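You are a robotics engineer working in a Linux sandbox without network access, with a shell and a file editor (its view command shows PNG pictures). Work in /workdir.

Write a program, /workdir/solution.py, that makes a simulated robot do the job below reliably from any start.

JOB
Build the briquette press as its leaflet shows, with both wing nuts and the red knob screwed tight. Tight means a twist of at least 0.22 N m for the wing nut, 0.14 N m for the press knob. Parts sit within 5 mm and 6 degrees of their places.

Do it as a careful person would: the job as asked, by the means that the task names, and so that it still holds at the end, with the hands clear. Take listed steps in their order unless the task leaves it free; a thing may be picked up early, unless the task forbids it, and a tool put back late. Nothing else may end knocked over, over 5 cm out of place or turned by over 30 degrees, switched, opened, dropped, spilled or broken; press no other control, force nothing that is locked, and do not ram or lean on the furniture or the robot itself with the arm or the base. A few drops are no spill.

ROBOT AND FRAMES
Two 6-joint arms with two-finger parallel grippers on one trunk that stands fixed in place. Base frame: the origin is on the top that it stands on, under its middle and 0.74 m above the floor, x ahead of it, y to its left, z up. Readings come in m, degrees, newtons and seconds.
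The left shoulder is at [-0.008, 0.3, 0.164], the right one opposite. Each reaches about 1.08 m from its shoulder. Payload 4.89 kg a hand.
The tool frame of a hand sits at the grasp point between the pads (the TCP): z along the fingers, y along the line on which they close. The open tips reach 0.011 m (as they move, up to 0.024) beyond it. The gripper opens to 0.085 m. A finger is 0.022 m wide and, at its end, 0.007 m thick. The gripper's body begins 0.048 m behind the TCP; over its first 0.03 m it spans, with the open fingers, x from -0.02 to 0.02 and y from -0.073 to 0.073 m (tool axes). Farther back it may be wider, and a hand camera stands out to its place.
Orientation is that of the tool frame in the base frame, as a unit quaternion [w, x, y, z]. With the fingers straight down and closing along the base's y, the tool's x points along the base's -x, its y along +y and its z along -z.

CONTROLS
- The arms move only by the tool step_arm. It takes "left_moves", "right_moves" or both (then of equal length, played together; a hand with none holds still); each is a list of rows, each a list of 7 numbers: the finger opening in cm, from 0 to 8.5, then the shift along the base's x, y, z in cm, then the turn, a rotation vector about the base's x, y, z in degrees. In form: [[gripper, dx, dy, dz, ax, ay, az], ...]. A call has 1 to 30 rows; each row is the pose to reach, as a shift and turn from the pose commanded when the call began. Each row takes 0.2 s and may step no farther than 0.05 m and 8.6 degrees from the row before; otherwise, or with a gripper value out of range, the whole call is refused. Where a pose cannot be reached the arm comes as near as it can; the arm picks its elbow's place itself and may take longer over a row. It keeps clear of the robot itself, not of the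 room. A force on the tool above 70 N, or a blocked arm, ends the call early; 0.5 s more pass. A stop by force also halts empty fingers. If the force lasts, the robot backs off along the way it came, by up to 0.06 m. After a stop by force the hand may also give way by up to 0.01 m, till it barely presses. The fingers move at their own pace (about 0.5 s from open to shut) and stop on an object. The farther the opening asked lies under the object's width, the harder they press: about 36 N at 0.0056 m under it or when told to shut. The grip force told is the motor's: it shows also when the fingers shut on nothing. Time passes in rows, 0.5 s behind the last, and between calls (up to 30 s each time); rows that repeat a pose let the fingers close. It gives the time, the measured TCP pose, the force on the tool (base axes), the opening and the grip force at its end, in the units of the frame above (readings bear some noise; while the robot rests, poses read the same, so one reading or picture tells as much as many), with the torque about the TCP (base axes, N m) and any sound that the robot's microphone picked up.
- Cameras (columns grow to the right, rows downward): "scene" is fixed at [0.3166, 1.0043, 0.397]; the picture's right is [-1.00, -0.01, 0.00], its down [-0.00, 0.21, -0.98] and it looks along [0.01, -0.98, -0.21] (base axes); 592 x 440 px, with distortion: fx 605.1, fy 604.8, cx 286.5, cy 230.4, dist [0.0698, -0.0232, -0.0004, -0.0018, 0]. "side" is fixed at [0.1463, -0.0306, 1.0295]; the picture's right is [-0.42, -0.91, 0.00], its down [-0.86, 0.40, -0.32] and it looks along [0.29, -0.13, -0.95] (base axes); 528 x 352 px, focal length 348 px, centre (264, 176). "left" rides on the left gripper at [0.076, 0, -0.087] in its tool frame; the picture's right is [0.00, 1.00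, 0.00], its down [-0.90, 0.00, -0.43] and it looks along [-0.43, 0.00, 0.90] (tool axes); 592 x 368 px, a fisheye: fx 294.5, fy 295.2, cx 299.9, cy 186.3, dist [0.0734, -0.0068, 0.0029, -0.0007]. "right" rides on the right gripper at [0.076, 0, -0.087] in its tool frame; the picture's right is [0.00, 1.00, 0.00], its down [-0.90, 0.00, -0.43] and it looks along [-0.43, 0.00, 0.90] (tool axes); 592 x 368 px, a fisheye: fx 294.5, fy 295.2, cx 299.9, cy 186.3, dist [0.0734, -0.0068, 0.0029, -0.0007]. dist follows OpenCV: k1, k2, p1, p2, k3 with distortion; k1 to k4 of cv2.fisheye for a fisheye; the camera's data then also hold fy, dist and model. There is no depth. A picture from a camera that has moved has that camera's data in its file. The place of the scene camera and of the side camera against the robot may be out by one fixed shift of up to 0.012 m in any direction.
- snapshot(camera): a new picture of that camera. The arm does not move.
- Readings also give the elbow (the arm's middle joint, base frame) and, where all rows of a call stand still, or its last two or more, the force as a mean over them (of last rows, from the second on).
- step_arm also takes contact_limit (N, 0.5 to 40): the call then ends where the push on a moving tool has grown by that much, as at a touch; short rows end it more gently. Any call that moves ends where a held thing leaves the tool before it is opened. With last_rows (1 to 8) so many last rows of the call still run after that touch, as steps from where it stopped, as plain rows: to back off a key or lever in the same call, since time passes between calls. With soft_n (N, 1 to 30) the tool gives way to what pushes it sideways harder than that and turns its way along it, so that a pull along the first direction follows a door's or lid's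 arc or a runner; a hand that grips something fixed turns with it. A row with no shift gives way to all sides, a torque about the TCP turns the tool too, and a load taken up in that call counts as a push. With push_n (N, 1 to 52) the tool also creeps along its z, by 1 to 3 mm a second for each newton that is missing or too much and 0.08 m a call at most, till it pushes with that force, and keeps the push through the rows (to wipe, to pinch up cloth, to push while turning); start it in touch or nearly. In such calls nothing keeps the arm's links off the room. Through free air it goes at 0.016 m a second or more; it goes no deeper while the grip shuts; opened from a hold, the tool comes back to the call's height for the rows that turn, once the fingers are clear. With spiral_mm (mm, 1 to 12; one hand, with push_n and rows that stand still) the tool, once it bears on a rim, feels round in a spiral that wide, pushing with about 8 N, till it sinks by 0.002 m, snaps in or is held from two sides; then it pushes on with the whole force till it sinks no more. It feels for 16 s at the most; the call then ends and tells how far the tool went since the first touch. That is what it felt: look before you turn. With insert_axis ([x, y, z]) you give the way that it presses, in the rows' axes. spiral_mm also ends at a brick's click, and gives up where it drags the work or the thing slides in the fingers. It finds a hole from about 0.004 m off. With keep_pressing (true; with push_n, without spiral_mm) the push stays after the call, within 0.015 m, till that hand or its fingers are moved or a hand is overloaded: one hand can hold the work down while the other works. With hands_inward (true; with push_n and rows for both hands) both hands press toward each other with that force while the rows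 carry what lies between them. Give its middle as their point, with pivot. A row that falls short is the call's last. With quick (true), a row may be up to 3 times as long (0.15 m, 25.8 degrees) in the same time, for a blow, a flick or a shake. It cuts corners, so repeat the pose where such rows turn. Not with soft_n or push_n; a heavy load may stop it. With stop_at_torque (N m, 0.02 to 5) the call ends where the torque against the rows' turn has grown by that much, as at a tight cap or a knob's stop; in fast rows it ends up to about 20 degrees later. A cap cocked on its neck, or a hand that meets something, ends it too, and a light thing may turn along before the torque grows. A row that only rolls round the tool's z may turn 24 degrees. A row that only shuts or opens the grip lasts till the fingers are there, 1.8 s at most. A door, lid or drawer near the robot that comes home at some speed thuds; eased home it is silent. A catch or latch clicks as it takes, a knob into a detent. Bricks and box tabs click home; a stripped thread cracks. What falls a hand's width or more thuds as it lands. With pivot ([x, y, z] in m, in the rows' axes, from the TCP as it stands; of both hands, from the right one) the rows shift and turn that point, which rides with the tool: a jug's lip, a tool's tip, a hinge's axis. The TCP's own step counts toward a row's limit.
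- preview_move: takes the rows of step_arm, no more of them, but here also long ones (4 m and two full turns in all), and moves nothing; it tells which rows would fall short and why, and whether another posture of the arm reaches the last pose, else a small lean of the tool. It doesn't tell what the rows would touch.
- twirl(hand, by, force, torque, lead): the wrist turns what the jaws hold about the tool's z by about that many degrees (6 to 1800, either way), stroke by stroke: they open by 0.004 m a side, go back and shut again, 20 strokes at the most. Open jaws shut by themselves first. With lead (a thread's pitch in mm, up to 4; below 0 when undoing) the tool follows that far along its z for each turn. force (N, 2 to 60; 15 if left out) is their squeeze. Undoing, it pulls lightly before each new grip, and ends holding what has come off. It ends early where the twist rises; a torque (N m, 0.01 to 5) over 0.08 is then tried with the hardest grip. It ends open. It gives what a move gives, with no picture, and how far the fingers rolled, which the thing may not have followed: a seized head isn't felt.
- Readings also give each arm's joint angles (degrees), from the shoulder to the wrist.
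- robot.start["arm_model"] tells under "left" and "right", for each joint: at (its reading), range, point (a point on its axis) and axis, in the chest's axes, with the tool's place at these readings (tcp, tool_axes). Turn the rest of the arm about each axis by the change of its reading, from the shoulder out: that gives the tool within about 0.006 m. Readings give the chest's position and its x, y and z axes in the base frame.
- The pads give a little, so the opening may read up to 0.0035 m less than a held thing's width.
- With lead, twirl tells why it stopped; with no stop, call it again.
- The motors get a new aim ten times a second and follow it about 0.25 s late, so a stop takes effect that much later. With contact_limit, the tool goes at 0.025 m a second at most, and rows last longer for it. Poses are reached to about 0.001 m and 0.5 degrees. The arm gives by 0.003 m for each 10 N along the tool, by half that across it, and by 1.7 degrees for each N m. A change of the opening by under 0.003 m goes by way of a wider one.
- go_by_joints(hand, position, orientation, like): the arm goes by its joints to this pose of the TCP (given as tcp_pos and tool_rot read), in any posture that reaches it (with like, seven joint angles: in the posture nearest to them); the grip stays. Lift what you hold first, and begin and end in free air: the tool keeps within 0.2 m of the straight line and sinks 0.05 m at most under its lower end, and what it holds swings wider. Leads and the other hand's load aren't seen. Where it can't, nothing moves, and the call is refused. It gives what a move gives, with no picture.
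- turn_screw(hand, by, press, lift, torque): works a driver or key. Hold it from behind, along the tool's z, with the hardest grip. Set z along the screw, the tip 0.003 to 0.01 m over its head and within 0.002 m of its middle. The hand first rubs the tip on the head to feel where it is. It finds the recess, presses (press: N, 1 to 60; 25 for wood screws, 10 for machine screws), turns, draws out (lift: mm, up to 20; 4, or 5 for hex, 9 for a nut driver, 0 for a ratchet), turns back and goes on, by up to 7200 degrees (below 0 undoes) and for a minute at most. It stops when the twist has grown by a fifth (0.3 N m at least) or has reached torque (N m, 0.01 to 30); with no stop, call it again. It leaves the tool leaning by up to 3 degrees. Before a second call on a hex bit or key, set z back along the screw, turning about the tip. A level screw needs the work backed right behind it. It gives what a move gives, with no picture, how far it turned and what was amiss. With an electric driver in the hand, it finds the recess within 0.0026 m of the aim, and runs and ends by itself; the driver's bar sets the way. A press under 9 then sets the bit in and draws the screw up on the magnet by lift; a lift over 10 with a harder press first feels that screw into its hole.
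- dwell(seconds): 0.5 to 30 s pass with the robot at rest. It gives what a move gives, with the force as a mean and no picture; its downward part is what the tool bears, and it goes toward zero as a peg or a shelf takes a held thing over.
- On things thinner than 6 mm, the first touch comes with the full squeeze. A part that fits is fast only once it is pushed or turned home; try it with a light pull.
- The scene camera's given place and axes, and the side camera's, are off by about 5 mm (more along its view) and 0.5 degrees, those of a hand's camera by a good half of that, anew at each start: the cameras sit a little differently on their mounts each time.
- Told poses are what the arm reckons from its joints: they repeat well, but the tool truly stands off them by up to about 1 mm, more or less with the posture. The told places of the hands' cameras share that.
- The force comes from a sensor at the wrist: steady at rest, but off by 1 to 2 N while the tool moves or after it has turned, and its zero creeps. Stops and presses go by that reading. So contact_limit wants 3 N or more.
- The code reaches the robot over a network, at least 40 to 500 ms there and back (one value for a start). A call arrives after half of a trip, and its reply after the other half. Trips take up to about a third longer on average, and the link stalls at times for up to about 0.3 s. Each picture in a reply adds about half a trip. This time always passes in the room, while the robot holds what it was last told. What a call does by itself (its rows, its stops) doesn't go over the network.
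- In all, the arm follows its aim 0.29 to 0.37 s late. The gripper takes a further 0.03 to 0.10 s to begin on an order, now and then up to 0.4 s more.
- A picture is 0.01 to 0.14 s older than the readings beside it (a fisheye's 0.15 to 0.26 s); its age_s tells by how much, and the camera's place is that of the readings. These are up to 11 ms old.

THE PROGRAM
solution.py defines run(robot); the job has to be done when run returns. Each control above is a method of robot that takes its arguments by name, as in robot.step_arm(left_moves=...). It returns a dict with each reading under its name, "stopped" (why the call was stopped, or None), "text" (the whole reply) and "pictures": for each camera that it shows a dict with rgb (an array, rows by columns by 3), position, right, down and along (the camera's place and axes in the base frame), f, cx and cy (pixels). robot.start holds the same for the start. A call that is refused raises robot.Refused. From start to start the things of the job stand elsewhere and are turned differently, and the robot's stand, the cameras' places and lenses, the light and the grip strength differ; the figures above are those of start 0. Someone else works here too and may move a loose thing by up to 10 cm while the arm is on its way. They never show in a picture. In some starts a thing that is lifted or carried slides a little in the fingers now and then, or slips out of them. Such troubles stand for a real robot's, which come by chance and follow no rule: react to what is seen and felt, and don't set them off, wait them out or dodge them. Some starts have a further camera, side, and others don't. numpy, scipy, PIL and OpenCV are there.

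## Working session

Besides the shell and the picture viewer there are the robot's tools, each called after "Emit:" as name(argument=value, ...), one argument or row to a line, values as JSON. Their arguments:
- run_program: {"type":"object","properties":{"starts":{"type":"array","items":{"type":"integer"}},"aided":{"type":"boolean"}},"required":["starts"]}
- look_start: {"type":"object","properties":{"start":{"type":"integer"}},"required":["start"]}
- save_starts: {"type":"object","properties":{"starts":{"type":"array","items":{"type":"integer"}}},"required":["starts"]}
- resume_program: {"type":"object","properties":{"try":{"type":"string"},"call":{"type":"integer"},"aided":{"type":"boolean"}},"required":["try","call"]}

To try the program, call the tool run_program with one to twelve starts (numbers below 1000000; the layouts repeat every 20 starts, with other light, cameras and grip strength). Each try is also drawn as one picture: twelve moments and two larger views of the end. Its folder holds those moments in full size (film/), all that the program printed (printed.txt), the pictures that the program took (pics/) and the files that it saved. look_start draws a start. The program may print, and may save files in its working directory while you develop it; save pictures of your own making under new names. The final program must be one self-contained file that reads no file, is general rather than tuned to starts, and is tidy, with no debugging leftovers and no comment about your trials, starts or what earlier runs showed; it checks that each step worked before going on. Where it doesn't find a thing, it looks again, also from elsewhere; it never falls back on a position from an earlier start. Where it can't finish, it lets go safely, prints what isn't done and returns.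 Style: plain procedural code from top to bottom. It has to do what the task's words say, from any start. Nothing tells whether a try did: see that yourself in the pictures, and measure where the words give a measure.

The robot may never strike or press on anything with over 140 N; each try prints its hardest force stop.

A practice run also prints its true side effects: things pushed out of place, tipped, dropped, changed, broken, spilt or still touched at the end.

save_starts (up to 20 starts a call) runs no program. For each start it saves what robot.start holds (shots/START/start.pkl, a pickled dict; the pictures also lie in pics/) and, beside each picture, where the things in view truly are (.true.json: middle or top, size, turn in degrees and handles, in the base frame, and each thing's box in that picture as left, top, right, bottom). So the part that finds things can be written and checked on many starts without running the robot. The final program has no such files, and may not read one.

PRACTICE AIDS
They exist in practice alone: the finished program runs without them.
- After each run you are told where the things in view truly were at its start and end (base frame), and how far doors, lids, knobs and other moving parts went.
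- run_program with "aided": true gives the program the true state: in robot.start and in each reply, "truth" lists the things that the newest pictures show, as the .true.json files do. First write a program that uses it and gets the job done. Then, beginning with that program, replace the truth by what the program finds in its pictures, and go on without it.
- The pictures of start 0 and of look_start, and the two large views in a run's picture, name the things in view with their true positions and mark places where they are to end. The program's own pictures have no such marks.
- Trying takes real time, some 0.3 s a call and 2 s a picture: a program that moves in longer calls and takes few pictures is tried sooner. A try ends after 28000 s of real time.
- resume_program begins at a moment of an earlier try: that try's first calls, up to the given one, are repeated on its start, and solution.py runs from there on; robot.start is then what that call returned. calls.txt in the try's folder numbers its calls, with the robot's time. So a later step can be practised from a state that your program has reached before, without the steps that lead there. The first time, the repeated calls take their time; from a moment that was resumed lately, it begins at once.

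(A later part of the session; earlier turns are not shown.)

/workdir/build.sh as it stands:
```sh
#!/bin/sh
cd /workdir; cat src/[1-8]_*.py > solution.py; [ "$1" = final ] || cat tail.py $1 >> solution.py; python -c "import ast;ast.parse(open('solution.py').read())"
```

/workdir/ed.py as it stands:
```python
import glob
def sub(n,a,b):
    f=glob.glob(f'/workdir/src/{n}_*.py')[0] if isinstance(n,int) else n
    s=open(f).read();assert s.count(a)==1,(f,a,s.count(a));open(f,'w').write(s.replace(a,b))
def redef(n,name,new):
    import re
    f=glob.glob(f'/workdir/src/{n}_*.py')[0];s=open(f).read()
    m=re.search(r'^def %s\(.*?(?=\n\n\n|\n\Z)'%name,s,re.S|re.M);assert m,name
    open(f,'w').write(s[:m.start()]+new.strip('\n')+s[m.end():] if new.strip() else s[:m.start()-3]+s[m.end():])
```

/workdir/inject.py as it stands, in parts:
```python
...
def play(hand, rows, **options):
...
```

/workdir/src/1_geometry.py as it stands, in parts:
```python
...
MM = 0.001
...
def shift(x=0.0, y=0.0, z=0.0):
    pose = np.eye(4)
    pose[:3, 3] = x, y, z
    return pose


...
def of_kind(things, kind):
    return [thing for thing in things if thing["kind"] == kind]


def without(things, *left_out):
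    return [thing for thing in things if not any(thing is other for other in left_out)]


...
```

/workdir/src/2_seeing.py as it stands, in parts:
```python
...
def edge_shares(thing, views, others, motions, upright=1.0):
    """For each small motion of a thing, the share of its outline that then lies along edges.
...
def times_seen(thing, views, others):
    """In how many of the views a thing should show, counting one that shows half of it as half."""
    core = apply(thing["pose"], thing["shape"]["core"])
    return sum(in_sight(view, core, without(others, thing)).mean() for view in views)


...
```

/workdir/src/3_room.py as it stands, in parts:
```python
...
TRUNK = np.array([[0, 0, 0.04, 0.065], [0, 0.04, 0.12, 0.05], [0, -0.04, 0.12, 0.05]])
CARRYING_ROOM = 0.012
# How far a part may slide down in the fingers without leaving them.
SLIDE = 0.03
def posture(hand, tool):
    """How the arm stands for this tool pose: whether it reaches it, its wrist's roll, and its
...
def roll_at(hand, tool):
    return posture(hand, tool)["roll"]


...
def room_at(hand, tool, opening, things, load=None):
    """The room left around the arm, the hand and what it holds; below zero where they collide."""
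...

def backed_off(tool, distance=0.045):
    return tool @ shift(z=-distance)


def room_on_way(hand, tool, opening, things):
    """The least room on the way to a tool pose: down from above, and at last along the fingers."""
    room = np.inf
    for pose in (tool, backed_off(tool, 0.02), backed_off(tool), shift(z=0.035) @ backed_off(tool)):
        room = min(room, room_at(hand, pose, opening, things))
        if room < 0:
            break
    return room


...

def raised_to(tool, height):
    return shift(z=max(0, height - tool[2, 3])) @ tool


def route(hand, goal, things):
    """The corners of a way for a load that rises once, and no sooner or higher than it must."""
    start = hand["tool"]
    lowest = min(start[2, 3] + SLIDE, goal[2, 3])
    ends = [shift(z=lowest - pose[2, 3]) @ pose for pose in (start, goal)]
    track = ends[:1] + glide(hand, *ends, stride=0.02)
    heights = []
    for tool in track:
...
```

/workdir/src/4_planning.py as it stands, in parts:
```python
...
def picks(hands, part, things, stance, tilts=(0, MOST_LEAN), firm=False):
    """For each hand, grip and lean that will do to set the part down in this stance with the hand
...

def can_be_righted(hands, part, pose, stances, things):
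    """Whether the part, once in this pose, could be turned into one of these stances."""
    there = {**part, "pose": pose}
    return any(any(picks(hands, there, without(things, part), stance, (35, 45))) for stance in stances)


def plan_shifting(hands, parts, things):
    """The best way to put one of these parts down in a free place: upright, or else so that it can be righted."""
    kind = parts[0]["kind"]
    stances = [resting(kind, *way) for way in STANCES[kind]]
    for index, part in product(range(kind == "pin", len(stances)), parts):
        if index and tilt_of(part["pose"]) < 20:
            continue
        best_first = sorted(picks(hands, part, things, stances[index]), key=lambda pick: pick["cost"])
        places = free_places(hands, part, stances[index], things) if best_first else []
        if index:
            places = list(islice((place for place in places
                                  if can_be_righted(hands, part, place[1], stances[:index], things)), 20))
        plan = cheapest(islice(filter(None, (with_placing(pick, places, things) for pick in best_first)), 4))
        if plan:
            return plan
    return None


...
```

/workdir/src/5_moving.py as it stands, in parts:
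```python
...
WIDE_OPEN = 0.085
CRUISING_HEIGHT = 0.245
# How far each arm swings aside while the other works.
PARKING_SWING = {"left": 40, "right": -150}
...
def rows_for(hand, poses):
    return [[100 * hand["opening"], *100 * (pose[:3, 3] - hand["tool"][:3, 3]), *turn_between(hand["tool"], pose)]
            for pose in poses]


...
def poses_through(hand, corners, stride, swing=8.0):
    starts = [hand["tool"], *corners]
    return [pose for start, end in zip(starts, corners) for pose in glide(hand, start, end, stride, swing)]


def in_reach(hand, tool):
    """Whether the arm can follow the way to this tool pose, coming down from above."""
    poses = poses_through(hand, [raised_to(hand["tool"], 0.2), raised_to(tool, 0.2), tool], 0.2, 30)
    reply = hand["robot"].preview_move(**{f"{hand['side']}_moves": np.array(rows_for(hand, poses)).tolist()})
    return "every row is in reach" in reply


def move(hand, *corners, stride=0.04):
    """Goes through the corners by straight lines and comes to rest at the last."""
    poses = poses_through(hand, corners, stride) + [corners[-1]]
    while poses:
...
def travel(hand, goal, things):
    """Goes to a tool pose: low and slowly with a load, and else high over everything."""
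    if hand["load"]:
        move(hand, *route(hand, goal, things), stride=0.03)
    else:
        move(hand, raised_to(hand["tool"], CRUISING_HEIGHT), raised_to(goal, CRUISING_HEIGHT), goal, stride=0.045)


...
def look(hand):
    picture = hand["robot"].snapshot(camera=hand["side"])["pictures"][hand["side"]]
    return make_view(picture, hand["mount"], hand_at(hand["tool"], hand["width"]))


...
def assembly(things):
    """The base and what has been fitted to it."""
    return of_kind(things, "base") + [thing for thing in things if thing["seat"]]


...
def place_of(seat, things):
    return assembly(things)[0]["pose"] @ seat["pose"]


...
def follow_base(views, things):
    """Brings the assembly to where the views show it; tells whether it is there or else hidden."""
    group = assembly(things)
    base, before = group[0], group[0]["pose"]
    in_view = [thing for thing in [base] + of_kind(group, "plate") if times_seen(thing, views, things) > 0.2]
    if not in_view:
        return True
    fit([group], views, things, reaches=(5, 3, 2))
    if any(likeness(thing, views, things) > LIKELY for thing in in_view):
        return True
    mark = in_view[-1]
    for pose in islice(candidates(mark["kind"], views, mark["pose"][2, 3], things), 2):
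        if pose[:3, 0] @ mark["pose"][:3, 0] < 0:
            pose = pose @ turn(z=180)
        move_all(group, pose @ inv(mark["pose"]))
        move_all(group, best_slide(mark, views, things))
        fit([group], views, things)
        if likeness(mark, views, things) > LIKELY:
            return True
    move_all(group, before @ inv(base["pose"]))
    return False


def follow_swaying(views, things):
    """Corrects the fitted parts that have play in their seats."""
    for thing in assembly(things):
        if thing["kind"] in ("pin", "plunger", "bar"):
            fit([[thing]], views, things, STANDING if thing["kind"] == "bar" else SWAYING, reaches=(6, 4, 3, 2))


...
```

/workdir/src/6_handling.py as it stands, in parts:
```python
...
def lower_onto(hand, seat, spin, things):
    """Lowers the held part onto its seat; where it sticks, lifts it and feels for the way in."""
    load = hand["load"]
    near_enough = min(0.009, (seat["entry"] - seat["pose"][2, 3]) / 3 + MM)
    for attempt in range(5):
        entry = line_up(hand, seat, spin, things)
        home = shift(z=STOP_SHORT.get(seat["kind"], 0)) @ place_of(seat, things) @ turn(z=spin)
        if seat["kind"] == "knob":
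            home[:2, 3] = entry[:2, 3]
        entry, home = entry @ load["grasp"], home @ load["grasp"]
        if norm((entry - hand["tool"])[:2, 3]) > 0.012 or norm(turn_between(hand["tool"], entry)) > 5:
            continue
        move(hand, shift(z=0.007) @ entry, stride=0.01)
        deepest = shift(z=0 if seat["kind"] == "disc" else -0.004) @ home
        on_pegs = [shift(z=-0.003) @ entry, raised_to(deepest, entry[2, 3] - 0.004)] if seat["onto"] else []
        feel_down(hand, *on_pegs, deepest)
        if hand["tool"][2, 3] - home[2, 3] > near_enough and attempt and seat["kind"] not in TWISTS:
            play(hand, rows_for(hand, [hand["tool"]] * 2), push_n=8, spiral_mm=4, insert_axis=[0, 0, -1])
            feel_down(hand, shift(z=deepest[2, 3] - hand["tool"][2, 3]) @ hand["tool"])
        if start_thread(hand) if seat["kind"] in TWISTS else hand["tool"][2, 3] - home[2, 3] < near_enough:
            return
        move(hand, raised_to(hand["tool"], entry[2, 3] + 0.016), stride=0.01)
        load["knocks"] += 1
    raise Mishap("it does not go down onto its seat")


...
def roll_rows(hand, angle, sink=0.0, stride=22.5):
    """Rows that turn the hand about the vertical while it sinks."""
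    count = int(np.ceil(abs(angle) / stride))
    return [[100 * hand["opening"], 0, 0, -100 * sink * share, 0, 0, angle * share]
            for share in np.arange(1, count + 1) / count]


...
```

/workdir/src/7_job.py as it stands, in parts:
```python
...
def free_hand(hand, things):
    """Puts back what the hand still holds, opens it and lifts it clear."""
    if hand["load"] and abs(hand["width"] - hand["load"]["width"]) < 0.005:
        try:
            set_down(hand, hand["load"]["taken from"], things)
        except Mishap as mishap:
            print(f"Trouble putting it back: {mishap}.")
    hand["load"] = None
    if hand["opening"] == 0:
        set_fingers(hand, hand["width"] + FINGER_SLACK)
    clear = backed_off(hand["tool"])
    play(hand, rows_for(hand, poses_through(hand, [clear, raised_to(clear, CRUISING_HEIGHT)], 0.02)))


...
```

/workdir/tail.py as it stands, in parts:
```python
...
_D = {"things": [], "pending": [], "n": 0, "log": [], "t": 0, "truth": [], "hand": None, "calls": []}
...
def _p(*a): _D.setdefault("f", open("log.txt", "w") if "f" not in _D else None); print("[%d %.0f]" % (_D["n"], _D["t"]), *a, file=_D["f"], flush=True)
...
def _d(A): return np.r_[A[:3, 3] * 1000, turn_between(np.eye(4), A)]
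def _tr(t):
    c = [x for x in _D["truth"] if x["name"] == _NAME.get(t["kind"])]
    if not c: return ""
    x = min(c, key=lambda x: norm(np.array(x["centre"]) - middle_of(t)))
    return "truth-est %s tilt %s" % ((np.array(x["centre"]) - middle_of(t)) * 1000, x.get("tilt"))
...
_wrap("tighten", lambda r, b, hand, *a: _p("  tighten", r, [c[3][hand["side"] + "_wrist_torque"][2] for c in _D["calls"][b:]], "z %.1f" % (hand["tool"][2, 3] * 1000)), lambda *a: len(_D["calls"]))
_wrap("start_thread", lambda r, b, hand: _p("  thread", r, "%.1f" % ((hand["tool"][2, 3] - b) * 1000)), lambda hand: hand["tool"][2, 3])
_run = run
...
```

```bash
cd /workdir && cp -r src src_v022 && python - <<'E'
from ed import *
redef(6,'start_thread','''
def start_thread(hand, things):
    """Turns the held part onto its stud and tells whether it has caught: a nut then withstands
    a light tug, and the knob takes the bar along when it is raised a little."""
    play(hand, roll_rows(hand, -np.clip(roll_at(hand, hand["tool"]) + 110, 5, 270)), push_n=5)
    start, bars = hand["tool"], of_kind(assembly(things), "bar")
    if bars:
        follow_swaying([look(hand)], things)
        move(hand, shift(z=0.007) @ start, stride=0.003)
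        stayed, risen = edge_shares(bars[0], [look(hand)], things, np.array([np.eye(4), hand["tool"] @ inv(start)]))
        caught = stayed < risen + 0.1
    else:
        tug = [start @ shift(0, step * MM, -0.4 * step * MM) for step in range(1, 9)]
        caught = play(hand, rows_for(hand, tug), contact_limit=4)
    move(hand, start, stride=0.003)
    return bool(caught)
''')
sub(6,'start_thread(hand) if','start_thread(hand, things) if')
sub('tail.py','lambda r, b, hand: _p("  thread", r, "%.1f" % ((hand["tool"][2, 3] - b) * 1000)), lambda hand: hand["tool"][2, 3])','lambda r, b, hand, T: _p("  thread", r, "%.1f" % ((hand["tool"][2, 3] - b) * 1000), (_D["es"][:2] * 100).round()), lambda hand, T: hand["tool"][2, 3])\n_wrap("edge_shares", lambda r, *a, **k: _D.__setitem__("es", r))\n_wrap("follow_swaying", lambda r, b, V, T: [_p("  bar", _d(inv(place_of(t["seat"], T)) @ t["pose"]), _tr(t)) for t in of_kind(assembly(T), "bar")])')
redef(4,'can_be_righted','''
def can_go_on(hands, part, pose, stances, things):
    """Whether the part, once in this pose, could be turned into one of these stances or, given none, be fitted."""
    there, others = {**part, "pose": pose}, without(things, part)
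    if not stances:
        return any(picks(hands, there, others, np.eye(4), (0, 5), firm=True))
    return any(any(picks(hands, there, others, stance, (35, 45))) for stance in stances)
''')
sub(4,'''        if index:
            places = list(islice((place for place in places
                                  if can_be_righted(hands, part, place[1], stances[:index], things)), 20))
''','''        places = list(islice((place for place in places if can_go_on(hands, part, place[1], stances[:index], things)),
                             20 if index else 120))
''')
sub(5,'CRUISING_HEIGHT = 0.245\n','')
sub(3,'CARRYING_ROOM = 0.012\n','CRUISING_HEIGHT, LOWEST_CRUISE = 0.245, 0.15\nCARRYING_ROOM = 0.012\n')
sub(3,'''def raised_to(tool, height):
    return shift(z=max(0, height - tool[2, 3])) @ tool


''','')
sub(3,'def backed_off(','''def raised_to(tool, height):
    return shift(z=max(0, height - tool[2, 3])) @ tool


def overhead(hand, tool):
    """The pose over this one at cruising height, or as high as the arm reaches there."""
    poses = [raised_to(tool, height) for height in np.linspace(CRUISING_HEIGHT, LOWEST_CRUISE, 10)]
    return max(poses, key=lambda pose: posture(hand, pose)["reaches"])


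def backed_off(''')
sub(3,'''    room = np.inf
    for pose in (tool, backed_off(tool, 0.02), backed_off(tool), shift(z=0.035) @ backed_off(tool)):
        room = min(room, room_at(hand, pose, opening, things))
        if room < 0:
            break
    return room
''','''    room = np.inf
    for pose in (tool, backed_off(tool, 0.02), backed_off(tool), shift(z=0.035) @ backed_off(tool)):
        room = min(room, room_at(hand, pose, opening, things))
        if room < 0:
            return room
    return room if posture(hand, raised_to(backed_off(tool), LOWEST_CRUISE))["reaches"] else -1
''')
redef(5,'in_reach','''
def in_reach(hand, tool):
    """Whether the arm can follow the way to this tool pose, coming down from above."""
    corners = [overhead(hand, hand["tool"]), overhead(hand, backed_off(tool)), backed_off(tool), tool]
    rows = np.array(rows_for(hand, poses_through(hand, corners, 0.2, 30)))
    for before, vector in zip(rows[:, 4:], rows[1:, 4:]):
        if norm(vector - before) > 180:
            vector *= 1 - 360 / norm(vector)
    return "every row is in reach" in hand["robot"].preview_move(**{f"{hand['side']}_moves": rows.tolist()})
''')
sub(5,'move(hand, raised_to(hand["tool"], CRUISING_HEIGHT), raised_to(goal, CRUISING_HEIGHT), goal, stride=0.045)','move(hand, overhead(hand, hand["tool"]), overhead(hand, goal), goal, stride=0.045)')
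sub(7,'raised_to(clear, CRUISING_HEIGHT)','overhead(hand, clear)')
sub(5,'''    in_view = [thing for thing in [base] + of_kind(group, "plate") if times_seen(thing, views, things) > 0.2]
''','''    marks = [base] + of_kind(group, "plate") + of_kind(group, "bar")
    in_view = [mark for mark in marks if times_seen(mark, views, things) > 0.2]
''')
E
./build.sh; cat dev.py | head -60; export OMP_NUM_THREADS=1; (python t_plan.py 0 1 2 3 4 5 6 7 8 9 > v/p1.txt &  python t_plan.py 10 11 12 13 14 16 17 18 19 > v/p2.txt; wait); cat v/p1.txt v/p2.txt | sed -E 's/\|?[a-z]{3} [LR]c[0-9.]+//g' | cut -c1-250
```

```text
import glob,pickle,time,sys
for f in sorted(glob.glob('/workdir/src/[1-8]_*.py')): exec(compile(open(f).read(),f,'exec'))
np.set_printoptions(suppress=True,precision=2,linewidth=200)
from layouts import truth
NAME={'base':'press base','pin':'core pin','disc':'ejector disc','pipe':'press pipe','plate':'guide plate','nut':'wing nut','plunger':'hollow plunger','bar':'press bar'}
def toolpose(r,h):
    q=r[h+'_tool_rot'];T=shift(*r[h+'_tcp_pos']);T[:3,:3]=Rotation.from_quat([*q[1:],q[0]]).as_matrix();return T
def load(run):
    V=[]
    for t,h,r in pickle.load(open(f'runs/{run}/shots.pkl','rb')):
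        v=make_view(r['pictures'][h],np.eye(4),hand_at(toolpose(r['state'],h),r['state'][h+'_width']));v['rgb']=r['pictures'][h]['rgb'];v['name']=h;V.append(v)
    return V
def draw(v,things,scale=2,hand=False):
    im=cv2.resize(v['rgb'][:,:,::-1],None,fx=scale,fy=scale,interpolation=cv2.INTER_CUBIC);im=(255*(im/255.)**.75).astype(np.uint8)
    for t in things:
        P=outline(t,v,without(things,t))[0]
        for x,y in (project(v,P)+.5)*scale-.5: cv2.circle(im,(int(round(x)),int(round(y))),1 if scale>2 else 0,(255,255,0),-1)
    if hand:
        for s in v['hand']['shape']['solids'][:7]:
            for e in s['edges']:
                for x,y in (project(v,apply(v['hand']['pose'],e[0]))+.5)*scale-.5: cv2.circle(im,(int(round(x)),int(round(y))),1,(0,255,0),-1)
    return im[::-1,::-1].copy()
def sheet(L,n,f='v/a.png'):
    L=list(L)
    while len(L)%n:L.append(L[0]*0)
    cv2.imwrite(f,np.vstack([np.hstack(L[j:j+n]) for j in range(0,len(L),n)]))
from PIL import Image
def logged(run):
    L,C=pickle.load(open(f'runs/{run}/log.pkl','rb'))
    F=sorted(glob.glob(f'runs/{run}/pics/*.png'),key=lambda f:int(f.split('/')[-1].split('_')[0]))[-len(L):]
    for e,f in zip(L,F):e['file']=f
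    return {e['n']:e for e in L},C
def logview(run,e):
    rgb=np.array(Image.open(e['file']).convert('RGB'))
    v=make_view(dict(e['pic'],rgb=rgb),e['mount'],hand_at(e['tool'],e['width']));v['rgb']=rgb
    T=[dict(new_thing(k,p),seat=SEATS[s-1] if s and k!="base" else None) for k,p,s in e['things']]
    return v,T
0 22 cpu 24 |[shift bar R30/30 c17.1 w8 [522. -70.]->[336. 116.]]
1 22 cpu 44 |[shift bar R10/10 c14.6 w8 [ 521. -132.]->[360. 140.]]|[shift nut R40/40 c9.7 w18 [ 156. -315.]->[ 192. -172.]]|[shift nut R10/10 c6.4 w18 [ 337. -440.]->[ 168. -148.]]
2 22 cpu 24 |[shift bar R10/10 c13.6 w8 [ 511. -177.]->[312. 140.]]
3 22 cpu 26 |[shift bar R10/10 c14.4 w8 [ 515. -170.]->[336.  92.]]
4 22 cpu 25 |[shift bar R10/10 c12.1 w8 [505. -67.]->[360. 116.]]
5 22 cpu 28 |[shift bar R10/10 c13.5 w8 [ 500. -229.]->[312.  92.]]|[shift nut L10/10 c10.0 w42 [ 160. -348.]->[ 144. -148.]]
6 22 cpu 24 |[shift bar R30/30 c16.2 w8 [ 523. -159.]->[360. 116.]]
7 22 cpu 23 |[shift bar R10/10 c12.8 w8 [516. -89.]->[360. 140.]]
8 22 cpu 30 |[shift bar R30/30 c16.5 w8 [ 519. -199.]->[312.  92.]]|[shift nut L20/20 c6.2 w18 [ 148. -302.]->[ 144. -148.]]
9 22 cpu 27 |[shift bar R10/10 c13.1 w8 [ 498. -147.]->[312. 116.]]
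10 22 cpu 31 |[shift bar R10/10 c13.5 w8 [ 503. -230.]->[336. 116.]]|[shift nut L10/10 c4.3 w18 [ 168. -333.]->[ 144. -148.]]
11 22 cpu 32 |[shift bar R10/10 c11.4 w8 [ 494. -141.]->[312.  92.]]
12 22 cpu 26 |[shift bar R20/20 c16.4 w8 [ 513. -225.]->[360. 140.]]
13 22 cpu 28 |[shift bar R10/10 c12.8 w8 [ 507. -124.]->[336. 116.]]
14 22 cpu 30 |[shift bar R20/20 c15.7 w8 [ 514. -130.]->[312. 116.]]|[shift nut L10/10 c5.9 w18 [ 186. -354.]->[ 144. -148.]]
16 22 cpu 29 |[shift bar R10/10 c16.4 w8 [ 530. -173.]->[360. 140.]]
17 22 cpu 25 |[shift bar R10/10 c12.9 w8 [ 505. -138.]->[360. 116.]]
18 22 cpu 39 |[shift bar R10/10 c13.1 w8 [ 501. -155.]->[336.  92.]]|[shift nut L10/10 c6.5 w18 [ 301. -437.]->[ 168. -148.]]
19 22 cpu 27 |[shift bar R10/10 c12.7 w8 [ 497. -106.]->[360. 140.]]
```

```bash
cd /workdir && for s in 45 50 49; do echo == $s; grep -E "SAY|INJECT|fallen|PICK|!|REFUSED" runs/021_start$s/log.txt | tail -22 | cut -c1-170; done
```

```text
== 45
[489 1222]   fallen plate 4 cpu 6 [ 302. -159.   12.] tilt 10 e 384 lk 1.24 truth-est [-0.3 -0.8  2. ] tilt 12
[491 1222]    ! preview_move  {'short': "row 3 (row 3: the arm would meet the robot's body"}
[493 1222]    ! preview_move  {'short': "row 3 (row 3: the arm would meet the robot's body"}
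[495 1222]    ! preview_move  {'short': "row 3 (row 3: the arm would meet the robot's body"}
[497 1222]    ! preview_move  {'short': "row 3 (row 3: the arm would meet the robot's body"}
[499 1222]    ! preview_move  {'short': "row 3 (row 3: the arm would meet the robot's body"}
[501 1222]    ! preview_move  {'short': "row 3 (row 3: the arm would meet the robot's body"}
[503 1222]    ! preview_move  {'short': "row 3 (row 3: the arm would meet the robot's body"}
[505 1222]    ! preview_move  {'short': "row 3 (row 3: the arm would meet the robot's body"}
[507 1222]    ! preview_move  {'short': "row 3 (row 3: the arm would meet the robot's body"}
[509 1222]    ! preview_move  {'short': "row 3 (row 3: the arm would meet the robot's body"}
[511 1222]    ! preview_move  {'short': "row 3 (row 3: the arm would meet the robot's body"}
[513 1222]    ! preview_move  {'short': "row 3 (row 3: the arm would meet the robot's body"}
[513 1222] SAY Trouble with a plate: there is no room to grip it.
[522 1325] PICK r plate [ 302. -159.   12.] tilt 10 lean 20 cost 5.3 w 0 -> [ 182. -152.   12.] 10/20
[535 1368]   fallen plate 3 cpu 4 [ 303. -159.   13.] tilt 10 e 301 lk 1.23 truth-est [-0.1 -1.   1.1] tilt 12
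[543 1387]   fallen plate 4 cpu 6 [ 303. -159.   12.] tilt 10 e 366 lk 1.24 truth-est [ 0.  -0.9  2.2] tilt 12
[545 1387] PICK r plate [ 303. -159.   12.] tilt 10 lean 0 cost 5.1 w 0 -> [ 183. -153.   12.] 10/0
[557 1427]   fallen plate 3 cpu 5 [ 296. -160.   12.] tilt 10 e 267 lk 1.24 truth-est [-0.3 -0.1  1.7] tilt 12
[565 1446]   fallen plate 4 cpu 7 [ 296. -160.   12.] tilt 10 e 394 lk 1.24 truth-est [-0.2 -0.3  2. ] tilt 12
[566 1457] SAY Not fitted: plate, nut, nut, plunger, plunger, plunger, bar, knob
[566 1457] SAY t 1457.3 calls 566 cpu 484
== 50
[410 939]    ! preview_move  {'short': "row 7 (row 7: the arm would meet the robot's body"}
[412 939]    ! preview_move  {'short': "row 7 (row 7: the arm would meet the robot's body"}
[414 939]    ! preview_move  {'short': "row 7 (row 7: the arm would meet the robot's body"}
[416 939]    ! preview_move  {'short': "row 7 (row 7: the arm would meet the robot's body"}
[418 939]    ! preview_move  {'short': "row 7 (row 7: the arm would meet the robot's body"}
[420 939]    ! preview_move  {'short': "row 7 (row 7: the arm would meet the robot's body"}
[420 939] SAY Trouble with a plate: there is no room to grip it.
[430 1107]    ! preview_move  {'short': "row 7 (row 7: the arm would meet the robot's body"}
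[432 1107]    ! preview_move  {'short': "row 7 (row 7: the arm would meet the robot's body"}
[434 1107]    ! preview_move  {'short': "row 7 (row 7: the arm would meet the robot's body"}
[436 1107]    ! preview_move  {'short': "row 7 (row 7: the arm would meet the robot's body"}
[438 1107]    ! preview_move  {'short': "row 7 (row 7: the arm would meet the robot's body"}
[440 1107]    ! preview_move  {'short': "row 7 (row 7: the arm would meet the robot's body"}
[442 1107]    ! preview_move  {'short': "row 7 (row 7: the arm would meet the robot's body"}
[444 1107]    ! preview_move  {'short': "row 7 (row 7: the arm would meet the robot's body"}
[446 1107]    ! preview_move  {'short': "row 7 (row 7: the arm would meet the robot's body"}
[448 1107]    ! preview_move  {'short': "row 7 (row 7: the arm would meet the robot's body"}
[450 1107]    ! preview_move  {'short': "row 7 (row 7: the arm would meet the robot's body"}
[452 1107]    ! preview_move  {'short': "row 7 (row 7: the arm would meet the robot's body"}
[452 1107] SAY Trouble with a plate: there is no room to grip it.
[454 1251] SAY Not fitted: plate, nut, nut, plunger, plunger, plunger, bar, knob
[454 1251] SAY t 1250.8 calls 454 cpu 611
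== 49
[40 76] INJECT pin row 4 [437.7 -71.9 152.2]
[41 79] SAY Trouble with a pin: it left the fingers.
[49 96]   fallen pin 3 cpu 7 [ 475. -147.    5.] tilt 90 e 35 lk 1.16 truth-est [-1.   3.2 -0. ] tilt 90
[57 117]   fallen pin 4 cpu 9 [ 475. -143.    6.] tilt 89 e 44 lk 1.20 truth-est [-1.2 -0.5 -1.3] tilt 90
[59 117] PICK r pin [492.  62.  55.] tilt 0 lean 0 cost 3.7 w 10 -> [ 368. -184.   54.] 0/0
[74 147] PICK r pin [490. 106.  55.] tilt 0 lean 0 cost 3.5 w 10 -> [ 375. -121.   54.] 0/0
[80 158] INJECT pin row 3 [453.8  36.1 166.8]
[81 161] SAY Trouble with a pin: it left the fingers.
[89 176]   fallen pin 3 cpu 6 [437.  13.   7.] tilt 88 e 24 lk 0.79 truth-est [  4.1 -13.   -1.8] tilt 90
[97 197]   fallen pin 4 cpu 6 [437.  21.   7.] tilt 88 e 20 lk 0.77 truth-est [  3.7 -20.7  -2.3] tilt 90
[99 197] PICK r pin [437.  21.   7.] tilt 88 lean 10 cost 20.1 w 10 -> [216. 164.   5.] 90/0
[103 210] PICK r pin [442.  18.   7.] tilt 88 lean 2 cost 16.1 w 10 -> [216. 164.   5.] 90/0
[108 224] SAY Trouble with a pin: the fingers did not close on it.
[116 240]   fallen pin 3 cpu 6 [432.  -2.   7.] tilt 89 e 31 lk 0.91 truth-est [ 5.6  2.7 -2.1] tilt 90
[124 261]   fallen pin 4 cpu 7 [ 550. -253.   50.] tilt 0 e 17 lk 1.14 truth-est [-75.7 108.7 -45. ] tilt 90
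[124 261] SAY Trouble with a pin: there is no room to grip it.
[131 303]   fallen pin 3 cpu 5 [433.  -1.   7.] tilt 89 e 35 lk 0.93 truth-est [ 5.5  1.8 -2.1] tilt 90
[139 323]   fallen pin 4 cpu 5 [433.  13.   7.] tilt 92 e 26 lk 0.78 truth-est [  4.5 -12.1  -2.2] tilt 90
[139 323] SAY Trouble with a pin: there is no room to grip it.
[146 366] SAY Trouble with a pin: there is no room to grip it.
[148 403] SAY Not fitted: pin, pin, disc, disc, disc, pipe, pipe, pipe, plate, nut, nut, plunger, plunger, plunger, bar, knob
[148 403] SAY t 402.6 calls 148 cpu 321
```

Emit:
run_program(
  starts=[35,38,7,20,24,26],
  aided=true,
)

```text
start 35: the program ran to its end; ended at 1211 s after 538 calls; force stops 0; side effects: none; picture: runs/023_start35/film.png
truly, at the start (base frame, m): press base middle [0.364, -0.17, 0.054], turned -92.0 degrees; core pin middle [0.538, 0.119, 0.055], turned -105.0 degrees; ejector disc middle [0.198, 0.041, 0.008], turned -109.0 degrees; press pipe middle [0.332, 0.174, 0.038], turned -70.0 degrees; hollow plunger middle [0.417, -0.34, 0.056], turned -91.0 degrees; core pin middle [0.526, 0.077, 0.055], turned -105.0 degrees; ejector disc middle [0.231, 0.15, 0.008], turned -92.0 degrees; press pipe middle [0.43, 0.086, 0.038], turned -84.0 degrees; hollow plunger middle [0.41, -0.464, 0.056], turned -89.0 degrees; core pin middle [0.515, 0.035, 0.055], turned -105.0 degrees; ejector disc middle [0.337, 0.038, 0.008], turned -129.0 degrees; press pipe middle [0.448, 0.171, 0.038], turned -101.0 degrees; hollow plunger middle [0.493, -0.334, 0.056], turned -62.0 degrees; guide plate middle [0.235, -0.154, 0.017], turned -84.0 degrees; press bar middle [0.511, -0.2, 0.016], turned -99.0 degrees; wing nut middle [0.289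, -0.338, 0.013], turned -77.0 degrees
truly, at the end (base frame, m): press base middle [0.364, -0.17, 0.054], turned -92.0 degrees; core pin middle [0.365, -0.106, 0.054], turned -112.0 degrees; ejector disc middle [0.365, -0.106, 0.032], turned -154.0 degrees; press pipe middle [0.363, -0.171, 0.062], turned -102.0 degrees; hollow plunger middle [0.364, -0.106, 0.096], turned 175.0 degrees; core pin middle [0.364, -0.169, 0.054], turned -122.0 degrees; ejector disc middle [0.363, -0.17, 0.032], turned -135.0 degrees; press pipe middle [0.361, -0.234, 0.062], turned -118.0 degrees; hollow plunger middle [0.362, -0.235, 0.096], turned 5.0 degrees; core pin middle [0.362, -0.234, 0.054], turned -123.0 degrees; ejector disc middle [0.361, -0.234, 0.032], turned 168.0 degrees; press pipe middle [0.366, -0.105, 0.062], turned -133.0 degrees; hollow plunger middle [0.364, -0.171, 0.096], turned -74.0 degrees; guide plate middle [0.364, -0.171, 0.094], turned -92.0 degrees; press bar middle [0.364, -0.17, 0.156], turned -91.0 degrees; wing nut middle [0.367, -0.056, 0.112], turned -49.0 degrees
Trouble with a disc: the fingers did not close on it.
Trouble with a bar: it left the fingers.
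The press is built, with both wing nuts and the knob tight.
t 1210.9 calls 538 cpu 119

start 38: the program ran to its end; ended at 1011 s after 515 calls; force stops 0; side effects: none; picture: runs/023_start38/film.png
truly, at the start (base frame, m): press base middle [0.377, -0.155, 0.054], turned -95.0 degrees; core pin middle [0.512, 0.089, 0.055], turned -98.0 degrees; ejector disc middle [0.156, -0.032, 0.008], turned -91.0 degrees; press pipe middle [0.333, 0.12, 0.038], turned -89.0 degrees; hollow plunger middle [0.422, -0.338, 0.056], turned -104.0 degrees; core pin middle [0.506, 0.045, 0.055], turned -98.0 degrees; ejector disc middle [0.24, 0.043, 0.008], turned -56.0 degrees; press pipe middle [0.413, 0.058, 0.038], turned -100.0 degrees; hollow plunger middle [0.35, -0.455, 0.056], turned -82.0 degrees; core pin middle [0.5, 0.002, 0.055], turned -98.0 degrees; ejector disc middle [0.323, 0.036, 0.008], turned -71.0 degrees; press pipe middle [0.446, 0.162, 0.038], turned -57.0 degrees; hollow plunger middle [0.49, -0.292, 0.056], turned -59.0 degrees; guide plate middle [0.237, -0.143, 0.017], turned -89.0 degrees; press bar middle [0.5, -0.155, 0.016], turned -104.0 degrees; wing nut middle [0.249, -0.321, 0.013], turned -97.0 degrees
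truly, at the end (base frame, m): press base middle [0.377, -0.155, 0.054], turned -95.0 degrees; core pin middle [0.383, -0.091, 0.054], turned -100.0 degrees; ejector disc middle [0.383, -0.091, 0.032], turned -113.0 degrees; press pipe middle [0.378, -0.156, 0.062], turned -123.0 degrees; hollow plunger middle [0.377, -0.156, 0.096], turned -99.0 degrees; ejector disc middle [0.378, -0.156, 0.032], turned -93.0 degrees; press pipe middle [0.371, -0.22, 0.062], turned -137.0 degrees; hollow plunger middle [0.373, -0.22, 0.096], turned 18.0 degrees; core pin middle [0.372, -0.219, 0.054], turned -115.0 degrees; ejector disc middle [0.371, -0.22, 0.032], turned -74.0 degrees; press pipe middle [0.383, -0.091, 0.062], turned -73.0 degrees; hollow plunger middle [0.381, -0.091, 0.096], turned -64.0 degrees; guide plate middle [0.377, -0.155, 0.094], turned -95.0 degrees; press bar middle [0.377, -0.156, 0.156], turned -94.0 degrees; wing nut middle [0.387, -0.042, 0.112], turned -68.0 degrees; wing nut middle [0.367, -0.269, 0.112], turned -69.0 degrees
Trouble with a disc: the fingers did not close on it.
The press is built, with both wing nuts and the knob tight.
t 1010.7 calls 515 cpu 87

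start 7: the program ran to its end; ended at 1093 s after 493 calls; force stops 0; side effects: none; picture: runs/023_start7/film.png
truly, at the start (base frame, m): press base middle [0.372, -0.109, 0.054], turned -90.0 degrees; core pin middle [0.532, 0.155, 0.055], turned -99.0 degrees; ejector disc middle [0.169, -0.063, 0.008], turned -127.0 degrees; press pipe middle [0.324, 0.138, 0.038], turned -114.0 degrees; hollow plunger middle [0.482, -0.3, 0.056], turned -81.0 degrees; core pin middle [0.525, 0.112, 0.055], turned -99.0 degrees; ejector disc middle [0.129, 0.079, 0.008], turned -106.0 degrees; press pipe middle [0.413, 0.089, 0.038], turned -85.0 degrees; hollow plunger middle [0.504, -0.448, 0.056], turned -60.0 degrees; core pin middle [0.517, 0.068, 0.055], turned -99.0 degrees; ejector disc middle [0.277, 0.023, 0.008], turned -113.0 degrees; press pipe middle [0.43, 0.155, 0.038], turned -89.0 degrees; hollow plunger middle [0.394, -0.443, 0.056], turned -114.0 degrees; guide plate middle [0.257, -0.155, 0.017], turned -92.0 degrees; press bar middle [0.515, -0.089, 0.016], turned -80.0 degrees; wing nut middle [0.154, -0.28, 0.013], turned -63.0 degrees
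truly, at the end (base frame, m): press base middle [0.372, -0.11, 0.054], turned -90.0 degrees; core pin middle [0.372, -0.045, 0.054], turned -101.0 degrees; ejector disc middle [0.372, -0.109, 0.032], turned -155.0 degrees; press pipe middle [0.373, -0.11, 0.062], turned -145.0 degrees; hollow plunger middle [0.373, -0.046, 0.096], turned -41.0 degrees; core pin middle [0.372, -0.11, 0.054], turned -110.0 degrees; ejector disc middle [0.373, -0.045, 0.032], turned -140.0 degrees; press pipe middle [0.37, -0.173, 0.062], turned -115.0 degrees; hollow plunger middle [0.372, -0.174, 0.096], turned -104.0 degrees; core pin middle [0.371, -0.174, 0.054], turned -110.0 degrees; ejector disc middle [0.371, -0.174, 0.032], turned -101.0 degrees; press pipe middle [0.374, -0.045, 0.062], turned -101.0 degrees; hollow plunger middle [0.373, -0.11, 0.096], turned -93.0 degrees; guide plate middle [0.372, -0.109, 0.094], turned -91.0 degrees; press bar middle [0.372, -0.11, 0.156], turned -91.0 degrees; wing nut middle [0.373, 0.004, 0.112], turned -66.0 degrees
The press is built, with both wing nuts and the knob tight.
t 1092.7 calls 493 cpu 61

start 20: the program ran to its end; ended at 927 s after 477 calls; force stops 0; side effects: none; picture: runs/023_start20/film.png
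truly, at the start (base frame, m): press base middle [0.405, -0.131, 0.054], turned -90.0 degrees; core pin middle [0.507, 0.168, 0.055], turned -93.0 degrees; ejector disc middle [0.251, 0.037, 0.008], turned -78.0 degrees; press pipe middle [0.328, 0.132, 0.038], turned -63.0 degrees; hollow plunger middle [0.493, -0.259, 0.056], turned -88.0 degrees; core pin middle [0.505, 0.124, 0.055], turned -93.0 degrees; ejector disc middle [0.144, 0.063, 0.008], turned -102.0 degrees; press pipe middle [0.4, 0.058, 0.038], turned -68.0 degrees; hollow plunger middle [0.42, -0.437, 0.056], turned -113.0 degrees; core pin middle [0.502, 0.08, 0.055], turned -93.0 degrees; ejector disc middle [0.329, 0.065, 0.008], turned -103.0 degrees; press pipe middle [0.432, 0.147, 0.038], turned -81.0 degrees; hollow plunger middle [0.493, -0.389, 0.056], turned -72.0 degrees; guide plate middle [0.231, -0.164, 0.017], turned -111.0 degrees; press bar middle [0.524, -0.069, 0.016], turned -100.0 degrees; wing nut middle [0.372, -0.325, 0.013], turned -32.0 degrees
truly, at the end (base frame, m): press base middle [0.405, -0.131, 0.054], turned -90.0 degrees; core pin middle [0.405, -0.066, 0.054], turned -100.0 degrees; ejector disc middle [0.404, -0.195, 0.032], turned -78.0 degrees; press pipe middle [0.405, -0.131, 0.062], turned -93.0 degrees; hollow plunger middle [0.405, -0.066, 0.096], turned -83.0 degrees; core pin middle [0.405, -0.131, 0.054], turned -110.0 degrees; ejector disc middle [0.405, -0.131, 0.032], turned -146.0 degrees; press pipe middle [0.404, -0.195, 0.062], turned -89.0 degrees; hollow plunger middle [0.405, -0.194, 0.096], turned -92.0 degrees; core pin middle [0.405, -0.195, 0.054], turned -110.0 degrees; ejector disc middle [0.406, -0.066, 0.032], turned -114.0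 degrees; press pipe middle [0.406, -0.066, 0.062], turned -91.0 degrees; hollow plunger middle [0.405, -0.131, 0.096], turned -32.0 degrees; guide plate middle [0.406, -0.13, 0.094], turned -90.0 degrees; press bar middle [0.405, -0.13, 0.156], turned -91.0 degrees; wing nut middle [0.405, -0.017, 0.112], turned 33.0 degrees
The press is built, with both wing nuts and the knob tight.
t 926.5 calls 477 cpu 62

start 24: the program ran to its end; ended at 1195 s after 501 calls; force stops 0; side effects: none; picture: runs/023_start24/film.png
truly, at the start (base frame, m): press base middle [0.385, -0.164, 0.054], turned -101.0 degrees; core pin middle [0.536, 0.173, 0.055], turned -96.0 degrees; ejector disc middle [0.226, 0.053, 0.008], turned -69.0 degrees; press pipe middle [0.353, 0.17, 0.038], turned -81.0 degrees; hollow plunger middle [0.441, -0.358, 0.056], turned -83.0 degrees; core pin middle [0.531, 0.13, 0.055], turned -96.0 degrees; ejector disc middle [0.287, 0.188, 0.008], turned -68.0 degrees; press pipe middle [0.393, 0.064, 0.038], turned -64.0 degrees; hollow plunger middle [0.386, -0.455, 0.056], turned -100.0 degrees; core pin middle [0.526, 0.086, 0.055], turned -96.0 degrees; ejector disc middle [0.317, 0.063, 0.008], turned -72.0 degrees; press pipe middle [0.425, 0.168, 0.038], turned -84.0 degrees; hollow plunger middle [0.453, -0.445, 0.056], turned -113.0 degrees; guide plate middle [0.222, -0.129, 0.017], turned -79.0 degrees; press bar middle [0.505, -0.067, 0.016], turned -92.0 degrees; wing nut middle [0.282, -0.345, 0.013], turned -45.0 degrees
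truly, at the end (base frame, m): press base middle [0.385, -0.164, 0.054], turned -101.0 degrees; core pin middle [0.397, -0.101, 0.054], turned -111.0 degrees; ejector disc middle [0.386, -0.165, 0.032], turned -111.0 degrees; press pipe middle [0.386, -0.164, 0.062], turned -121.0 degrees; hollow plunger middle [0.397, -0.1, 0.096], turned -21.0 degrees; core pin middle [0.385, -0.165, 0.054], turned -111.0 degrees; ejector disc middle [0.398, -0.101, 0.032], turned -121.0 degrees; press pipe middle [0.373, -0.227, 0.062], turned -96.0 degrees; hollow plunger middle [0.375, -0.228, 0.096], turned -72.0 degrees; core pin middle [0.373, -0.227, 0.054], turned -121.0 degrees; ejector disc middle [0.372, -0.227, 0.032], turned -132.0 degrees; press pipe middle [0.398, -0.1, 0.062], turned -119.0 degrees; hollow plunger middle [0.385, -0.165, 0.096], turned -74.0 degrees; guide plate middle [0.385, -0.164, 0.094], turned -101.0 degrees; press bar middle [0.385, -0.164, 0.156], turned -100.0 degrees; wing nut middle [0.406, -0.052, 0.112], turned -67.0 degrees
The press is built, with both wing nuts and the knob tight.
t 1194.6 calls 501 cpu 86

start 26: the program ran to its end; ended at 858 s after 476 calls; force stops 0; side effects: none; picture: runs/023_start26/film.png
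truly, at the start (base frame, m): press base middle [0.403, -0.129, 0.054], turned -92.0 degrees; core pin middle [0.527, 0.143, 0.055], turned -96.0 degrees; ejector disc middle [0.262, 0.054, 0.008], turned -79.0 degrees; press pipe middle [0.348, 0.166, 0.038], turned -74.0 degrees; hollow plunger middle [0.315, -0.318, 0.056], turned -101.0 degrees; core pin middle [0.522, 0.099, 0.055], turned -96.0 degrees; ejector disc middle [0.187, 0.143, 0.008], turned -72.0 degrees; press pipe middle [0.391, 0.083, 0.038], turned -71.0 degrees; hollow plunger middle [0.429, -0.418, 0.056], turned -73.0 degrees; core pin middle [0.517, 0.055, 0.055], turned -96.0 degrees; ejector disc middle [0.329, 0.071, 0.008], turned -93.0 degrees; press pipe middle [0.446, 0.153, 0.038], turned -84.0 degrees; hollow plunger middle [0.414, -0.324, 0.056], turned -75.0 degrees; guide plate middle [0.246, -0.12, 0.017], turned -87.0 degrees; press bar middle [0.523, -0.159, 0.016], turned -87.0 degrees; wing nut middle [0.18, -0.282, 0.013], turned -71.0 degrees
truly, at the end (base frame, m): press base middle [0.403, -0.13, 0.054], turned -92.0 degrees; core pin middle [0.405, -0.065, 0.054], turned -102.0 degrees; ejector disc middle [0.404, -0.13, 0.032], turned -90.0 degrees; press pipe middle [0.406, -0.065, 0.062], turned -97.0 degrees; hollow plunger middle [0.403, -0.13, 0.096], turned -82.0 degrees; core pin middle [0.403, -0.13, 0.054], turned -112.0 degrees; ejector disc middle [0.406, -0.065, 0.032], turned -102.0 degrees; press pipe middle [0.4, -0.193, 0.062], turned -73.0 degrees; hollow plunger middle [0.401, -0.194, 0.096], turned -42.0 degrees; core pin middle [0.401, -0.193, 0.054], turned -112.0 degrees; ejector disc middle [0.401, -0.193, 0.032], turned -155.0 degrees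; press pipe middle [0.404, -0.129, 0.062], turned -107.0 degrees; hollow plunger middle [0.404, -0.066, 0.096], turned -66.0 degrees; guide plate middle [0.403, -0.129, 0.094], turned -92.0 degrees; press bar middle [0.403, -0.13, 0.156], turned 88.0 degrees; wing nut middle [0.407, -0.016, 0.112], turned -66.0 degrees
The press is built, with both wing nuts and the knob tight.
t 857.8 calls 476 cpu 63
```

```bash
cd /workdir && cp -r src src_v023 && for s in 35 38 7 20 24 26; do echo == $s; grep -E "thread|tighten|!" runs/023_start$s/log.txt | grep -v "torque grew" | cut -c1-170; grep -E " bar \[.*truth" runs/023_start$s/log.txt | tail -1; done
```

```text
== 35
[193 426]    ! step_arm stopped in row 21 (right hand): the held thing left the tool {}
[226 521]    ! preview_move  {'short': "row 4 (row 4: the arm would meet the robot's body"}
[231 542]    ! preview_move  {'short': "row 8 (row 8: the arm would meet the robot's body"}
[246 574]   thread True -0.4 [91.]
[260 598]   tighten False [0.2, -0.03, -0.03, 0.0, 0.01, -0.01, 0.0, 0.0, 0.0, 0.02] z 130.3
[309 720]   tighten True [0.13, 0.12, 0.29, 0.4, 0.39, 0.46, 0.52, 0.56] z 126.2
[326 751]   thread True -0.3 [89.]
[385 888]   tighten False [0.06, 0.05, 0.23, 0.31, 0.32, 0.29, 0.3, 0.25, 0.23, 0.22, 0.16] z 126.7
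[395 904]   tighten True [0.03, -0.01, 0.17, 0.31, 0.44, 0.48] z 127.2
[479 1081]   thread True -0.6 [34. 58.]
[534 1203]   tighten True [0.0, 0.0, 0.08, 0.23, 0.23, 0.55, 0.64] z 197.6
[537 1207]   bar [ 0.2 -0.8  0.   0.   0.   0.7] truth-est [ 0.2 -0.7  0.5] tilt 0
== 38
[232 448]   thread True -0.4 [90.]
[290 569]   tighten True [0.02, -0.03, -0.04, 0.16, 0.17, 0.22, 0.25, 0.28, 0.36, 0.43] z 125.7
[320 627]   thread True -0.5 [86.]
[377 745]   tighten True [0.03, 0.02, 0.19, 0.22, 0.31, 0.32, 0.36, 0.4, 0.44] z 126.6
[457 888]   thread True -0.5 [51. 62.]
[511 1004]   tighten True [0.04, 0.02, 0.08, 0.19, 0.57, 0.5] z 199.4
[514 1007]   bar [-0.3  0.2  0.   0.   0.   1.2] truth-est [ 1.5 -0.6  0.5] tilt 0
== 7
[208 460]   thread True -0.6 [90.]
[265 591]   tighten False [-0.04, -0.05, 0.04, -0.03, -0.05, -0.14, -0.01, 0.09, 0.06] z 126.7
[275 607]   tighten True [-0.02, -0.06, 0.16, 0.31, 0.39, 0.39] z 126.9
[295 654]   thread True -0.4 [91.]
[354 785]   tighten True [0.04, 0.03, 0.15, 0.15, 0.18, 0.24, 0.25, 0.29, 0.32, 0.47, 0.47] z 126.1
[431 947]   thread True -0.1 [44. 59.]
[489 1084]   tighten True [-0.01, 0.0, 0.0, 0.11, 0.16, 0.21, 0.24, 0.23, 0.26, 0.4] z 197.6
[492 1088]   bar [-0.6 -0.5  0.   0.   0.  -0.9] truth-est [-0.  -0.4  0.5] tilt 0
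== 20
[206 377]   thread True -0.6 [89.]
[260 494]   tighten True [0.12, 0.1, 0.32, 0.41, 0.59, 0.62] z 126.1
[281 538]   thread True 0.0 [93.]
[341 666]   tighten True [0.04, 0.04, 0.21, 0.31, 0.25, 0.38, 0.47, 0.47] z 126.6
[421 806]   thread True -0.3 [46. 55.]
[473 920]   tighten True [0.25, -0.02, 0.0, 0.06, 0.18, 0.23, 0.25, 0.27] z 197.1
[476 923]   bar [ 0.6 -0.3  0.   0.   0.  -1.1] truth-est [-0.8  0.1  0.5] tilt 0
== 24
[195 456]    ! step_arm stopped in row 2 (right hand): it sank and bears again, or is held from two sides {}
[200 462]    ! preview_move  {'short': "row 8 (row 8: the arm would meet the robot's body"}
[202 462]    ! preview_move  {'short': "row 8 (row 8: the arm would meet the robot's body"}
[204 462]    ! preview_move  {'short': "row 5 (row 5: the arm would meet the robot's body"}
[206 462]    ! preview_move  {'short': "row 5 (row 5: the arm would meet the robot's body"}
[208 462]    ! preview_move  {'short': "row 7 (row 7: the arm would meet the robot's body"}
[226 537]   thread True -0.7 [90.]
[282 671]   tighten True [-0.06, 0.04, 0.01, 0.16, 0.26, 0.35, 0.42, 0.47] z 125.8
[300 711]   thread True -0.1 [90.]
[359 855]   tighten True [-0.02, -0.04, 0.11, 0.24, 0.32, 0.38, 0.41] z 126.6
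[439 1038]   thread True 0.6 [38. 57.]
[497 1186]   tighten True [0.12, -0.01, 0.0, 0.05, 0.11, 0.15, 0.17, 0.19, 0.24, 0.26] z 197.8
[500 1190]   bar [-0.3  0.2  0.   0.   0.   0.9] truth-est [-1.1  0.7  0.5] tilt 0
== 26
[208 373]   thread True -0.9 [93.]
[263 476]   tighten True [-0.04, 0.01, -0.03, 0.16, 0.33, 0.38, 0.46] z 126.0
[280 503]   thread True -0.4 [90.]
[335 606]   tighten True [-0.05, 0.03, -0.05, 0.15, 0.27, 0.38, 0.47] z 126.1
[415 742]   thread True 0.1 [44. 58.]
[472 850]   tighten True [0.01, -0.01, -0.01, 0.05, 0.22, 0.21, 0.21, 0.42, 0.52] z 198.0
[475 854]   bar [ 0.1 -0.1  0.   0.   0.  -0.1] truth-est [0.3 0.7 0.5] tilt 0
```

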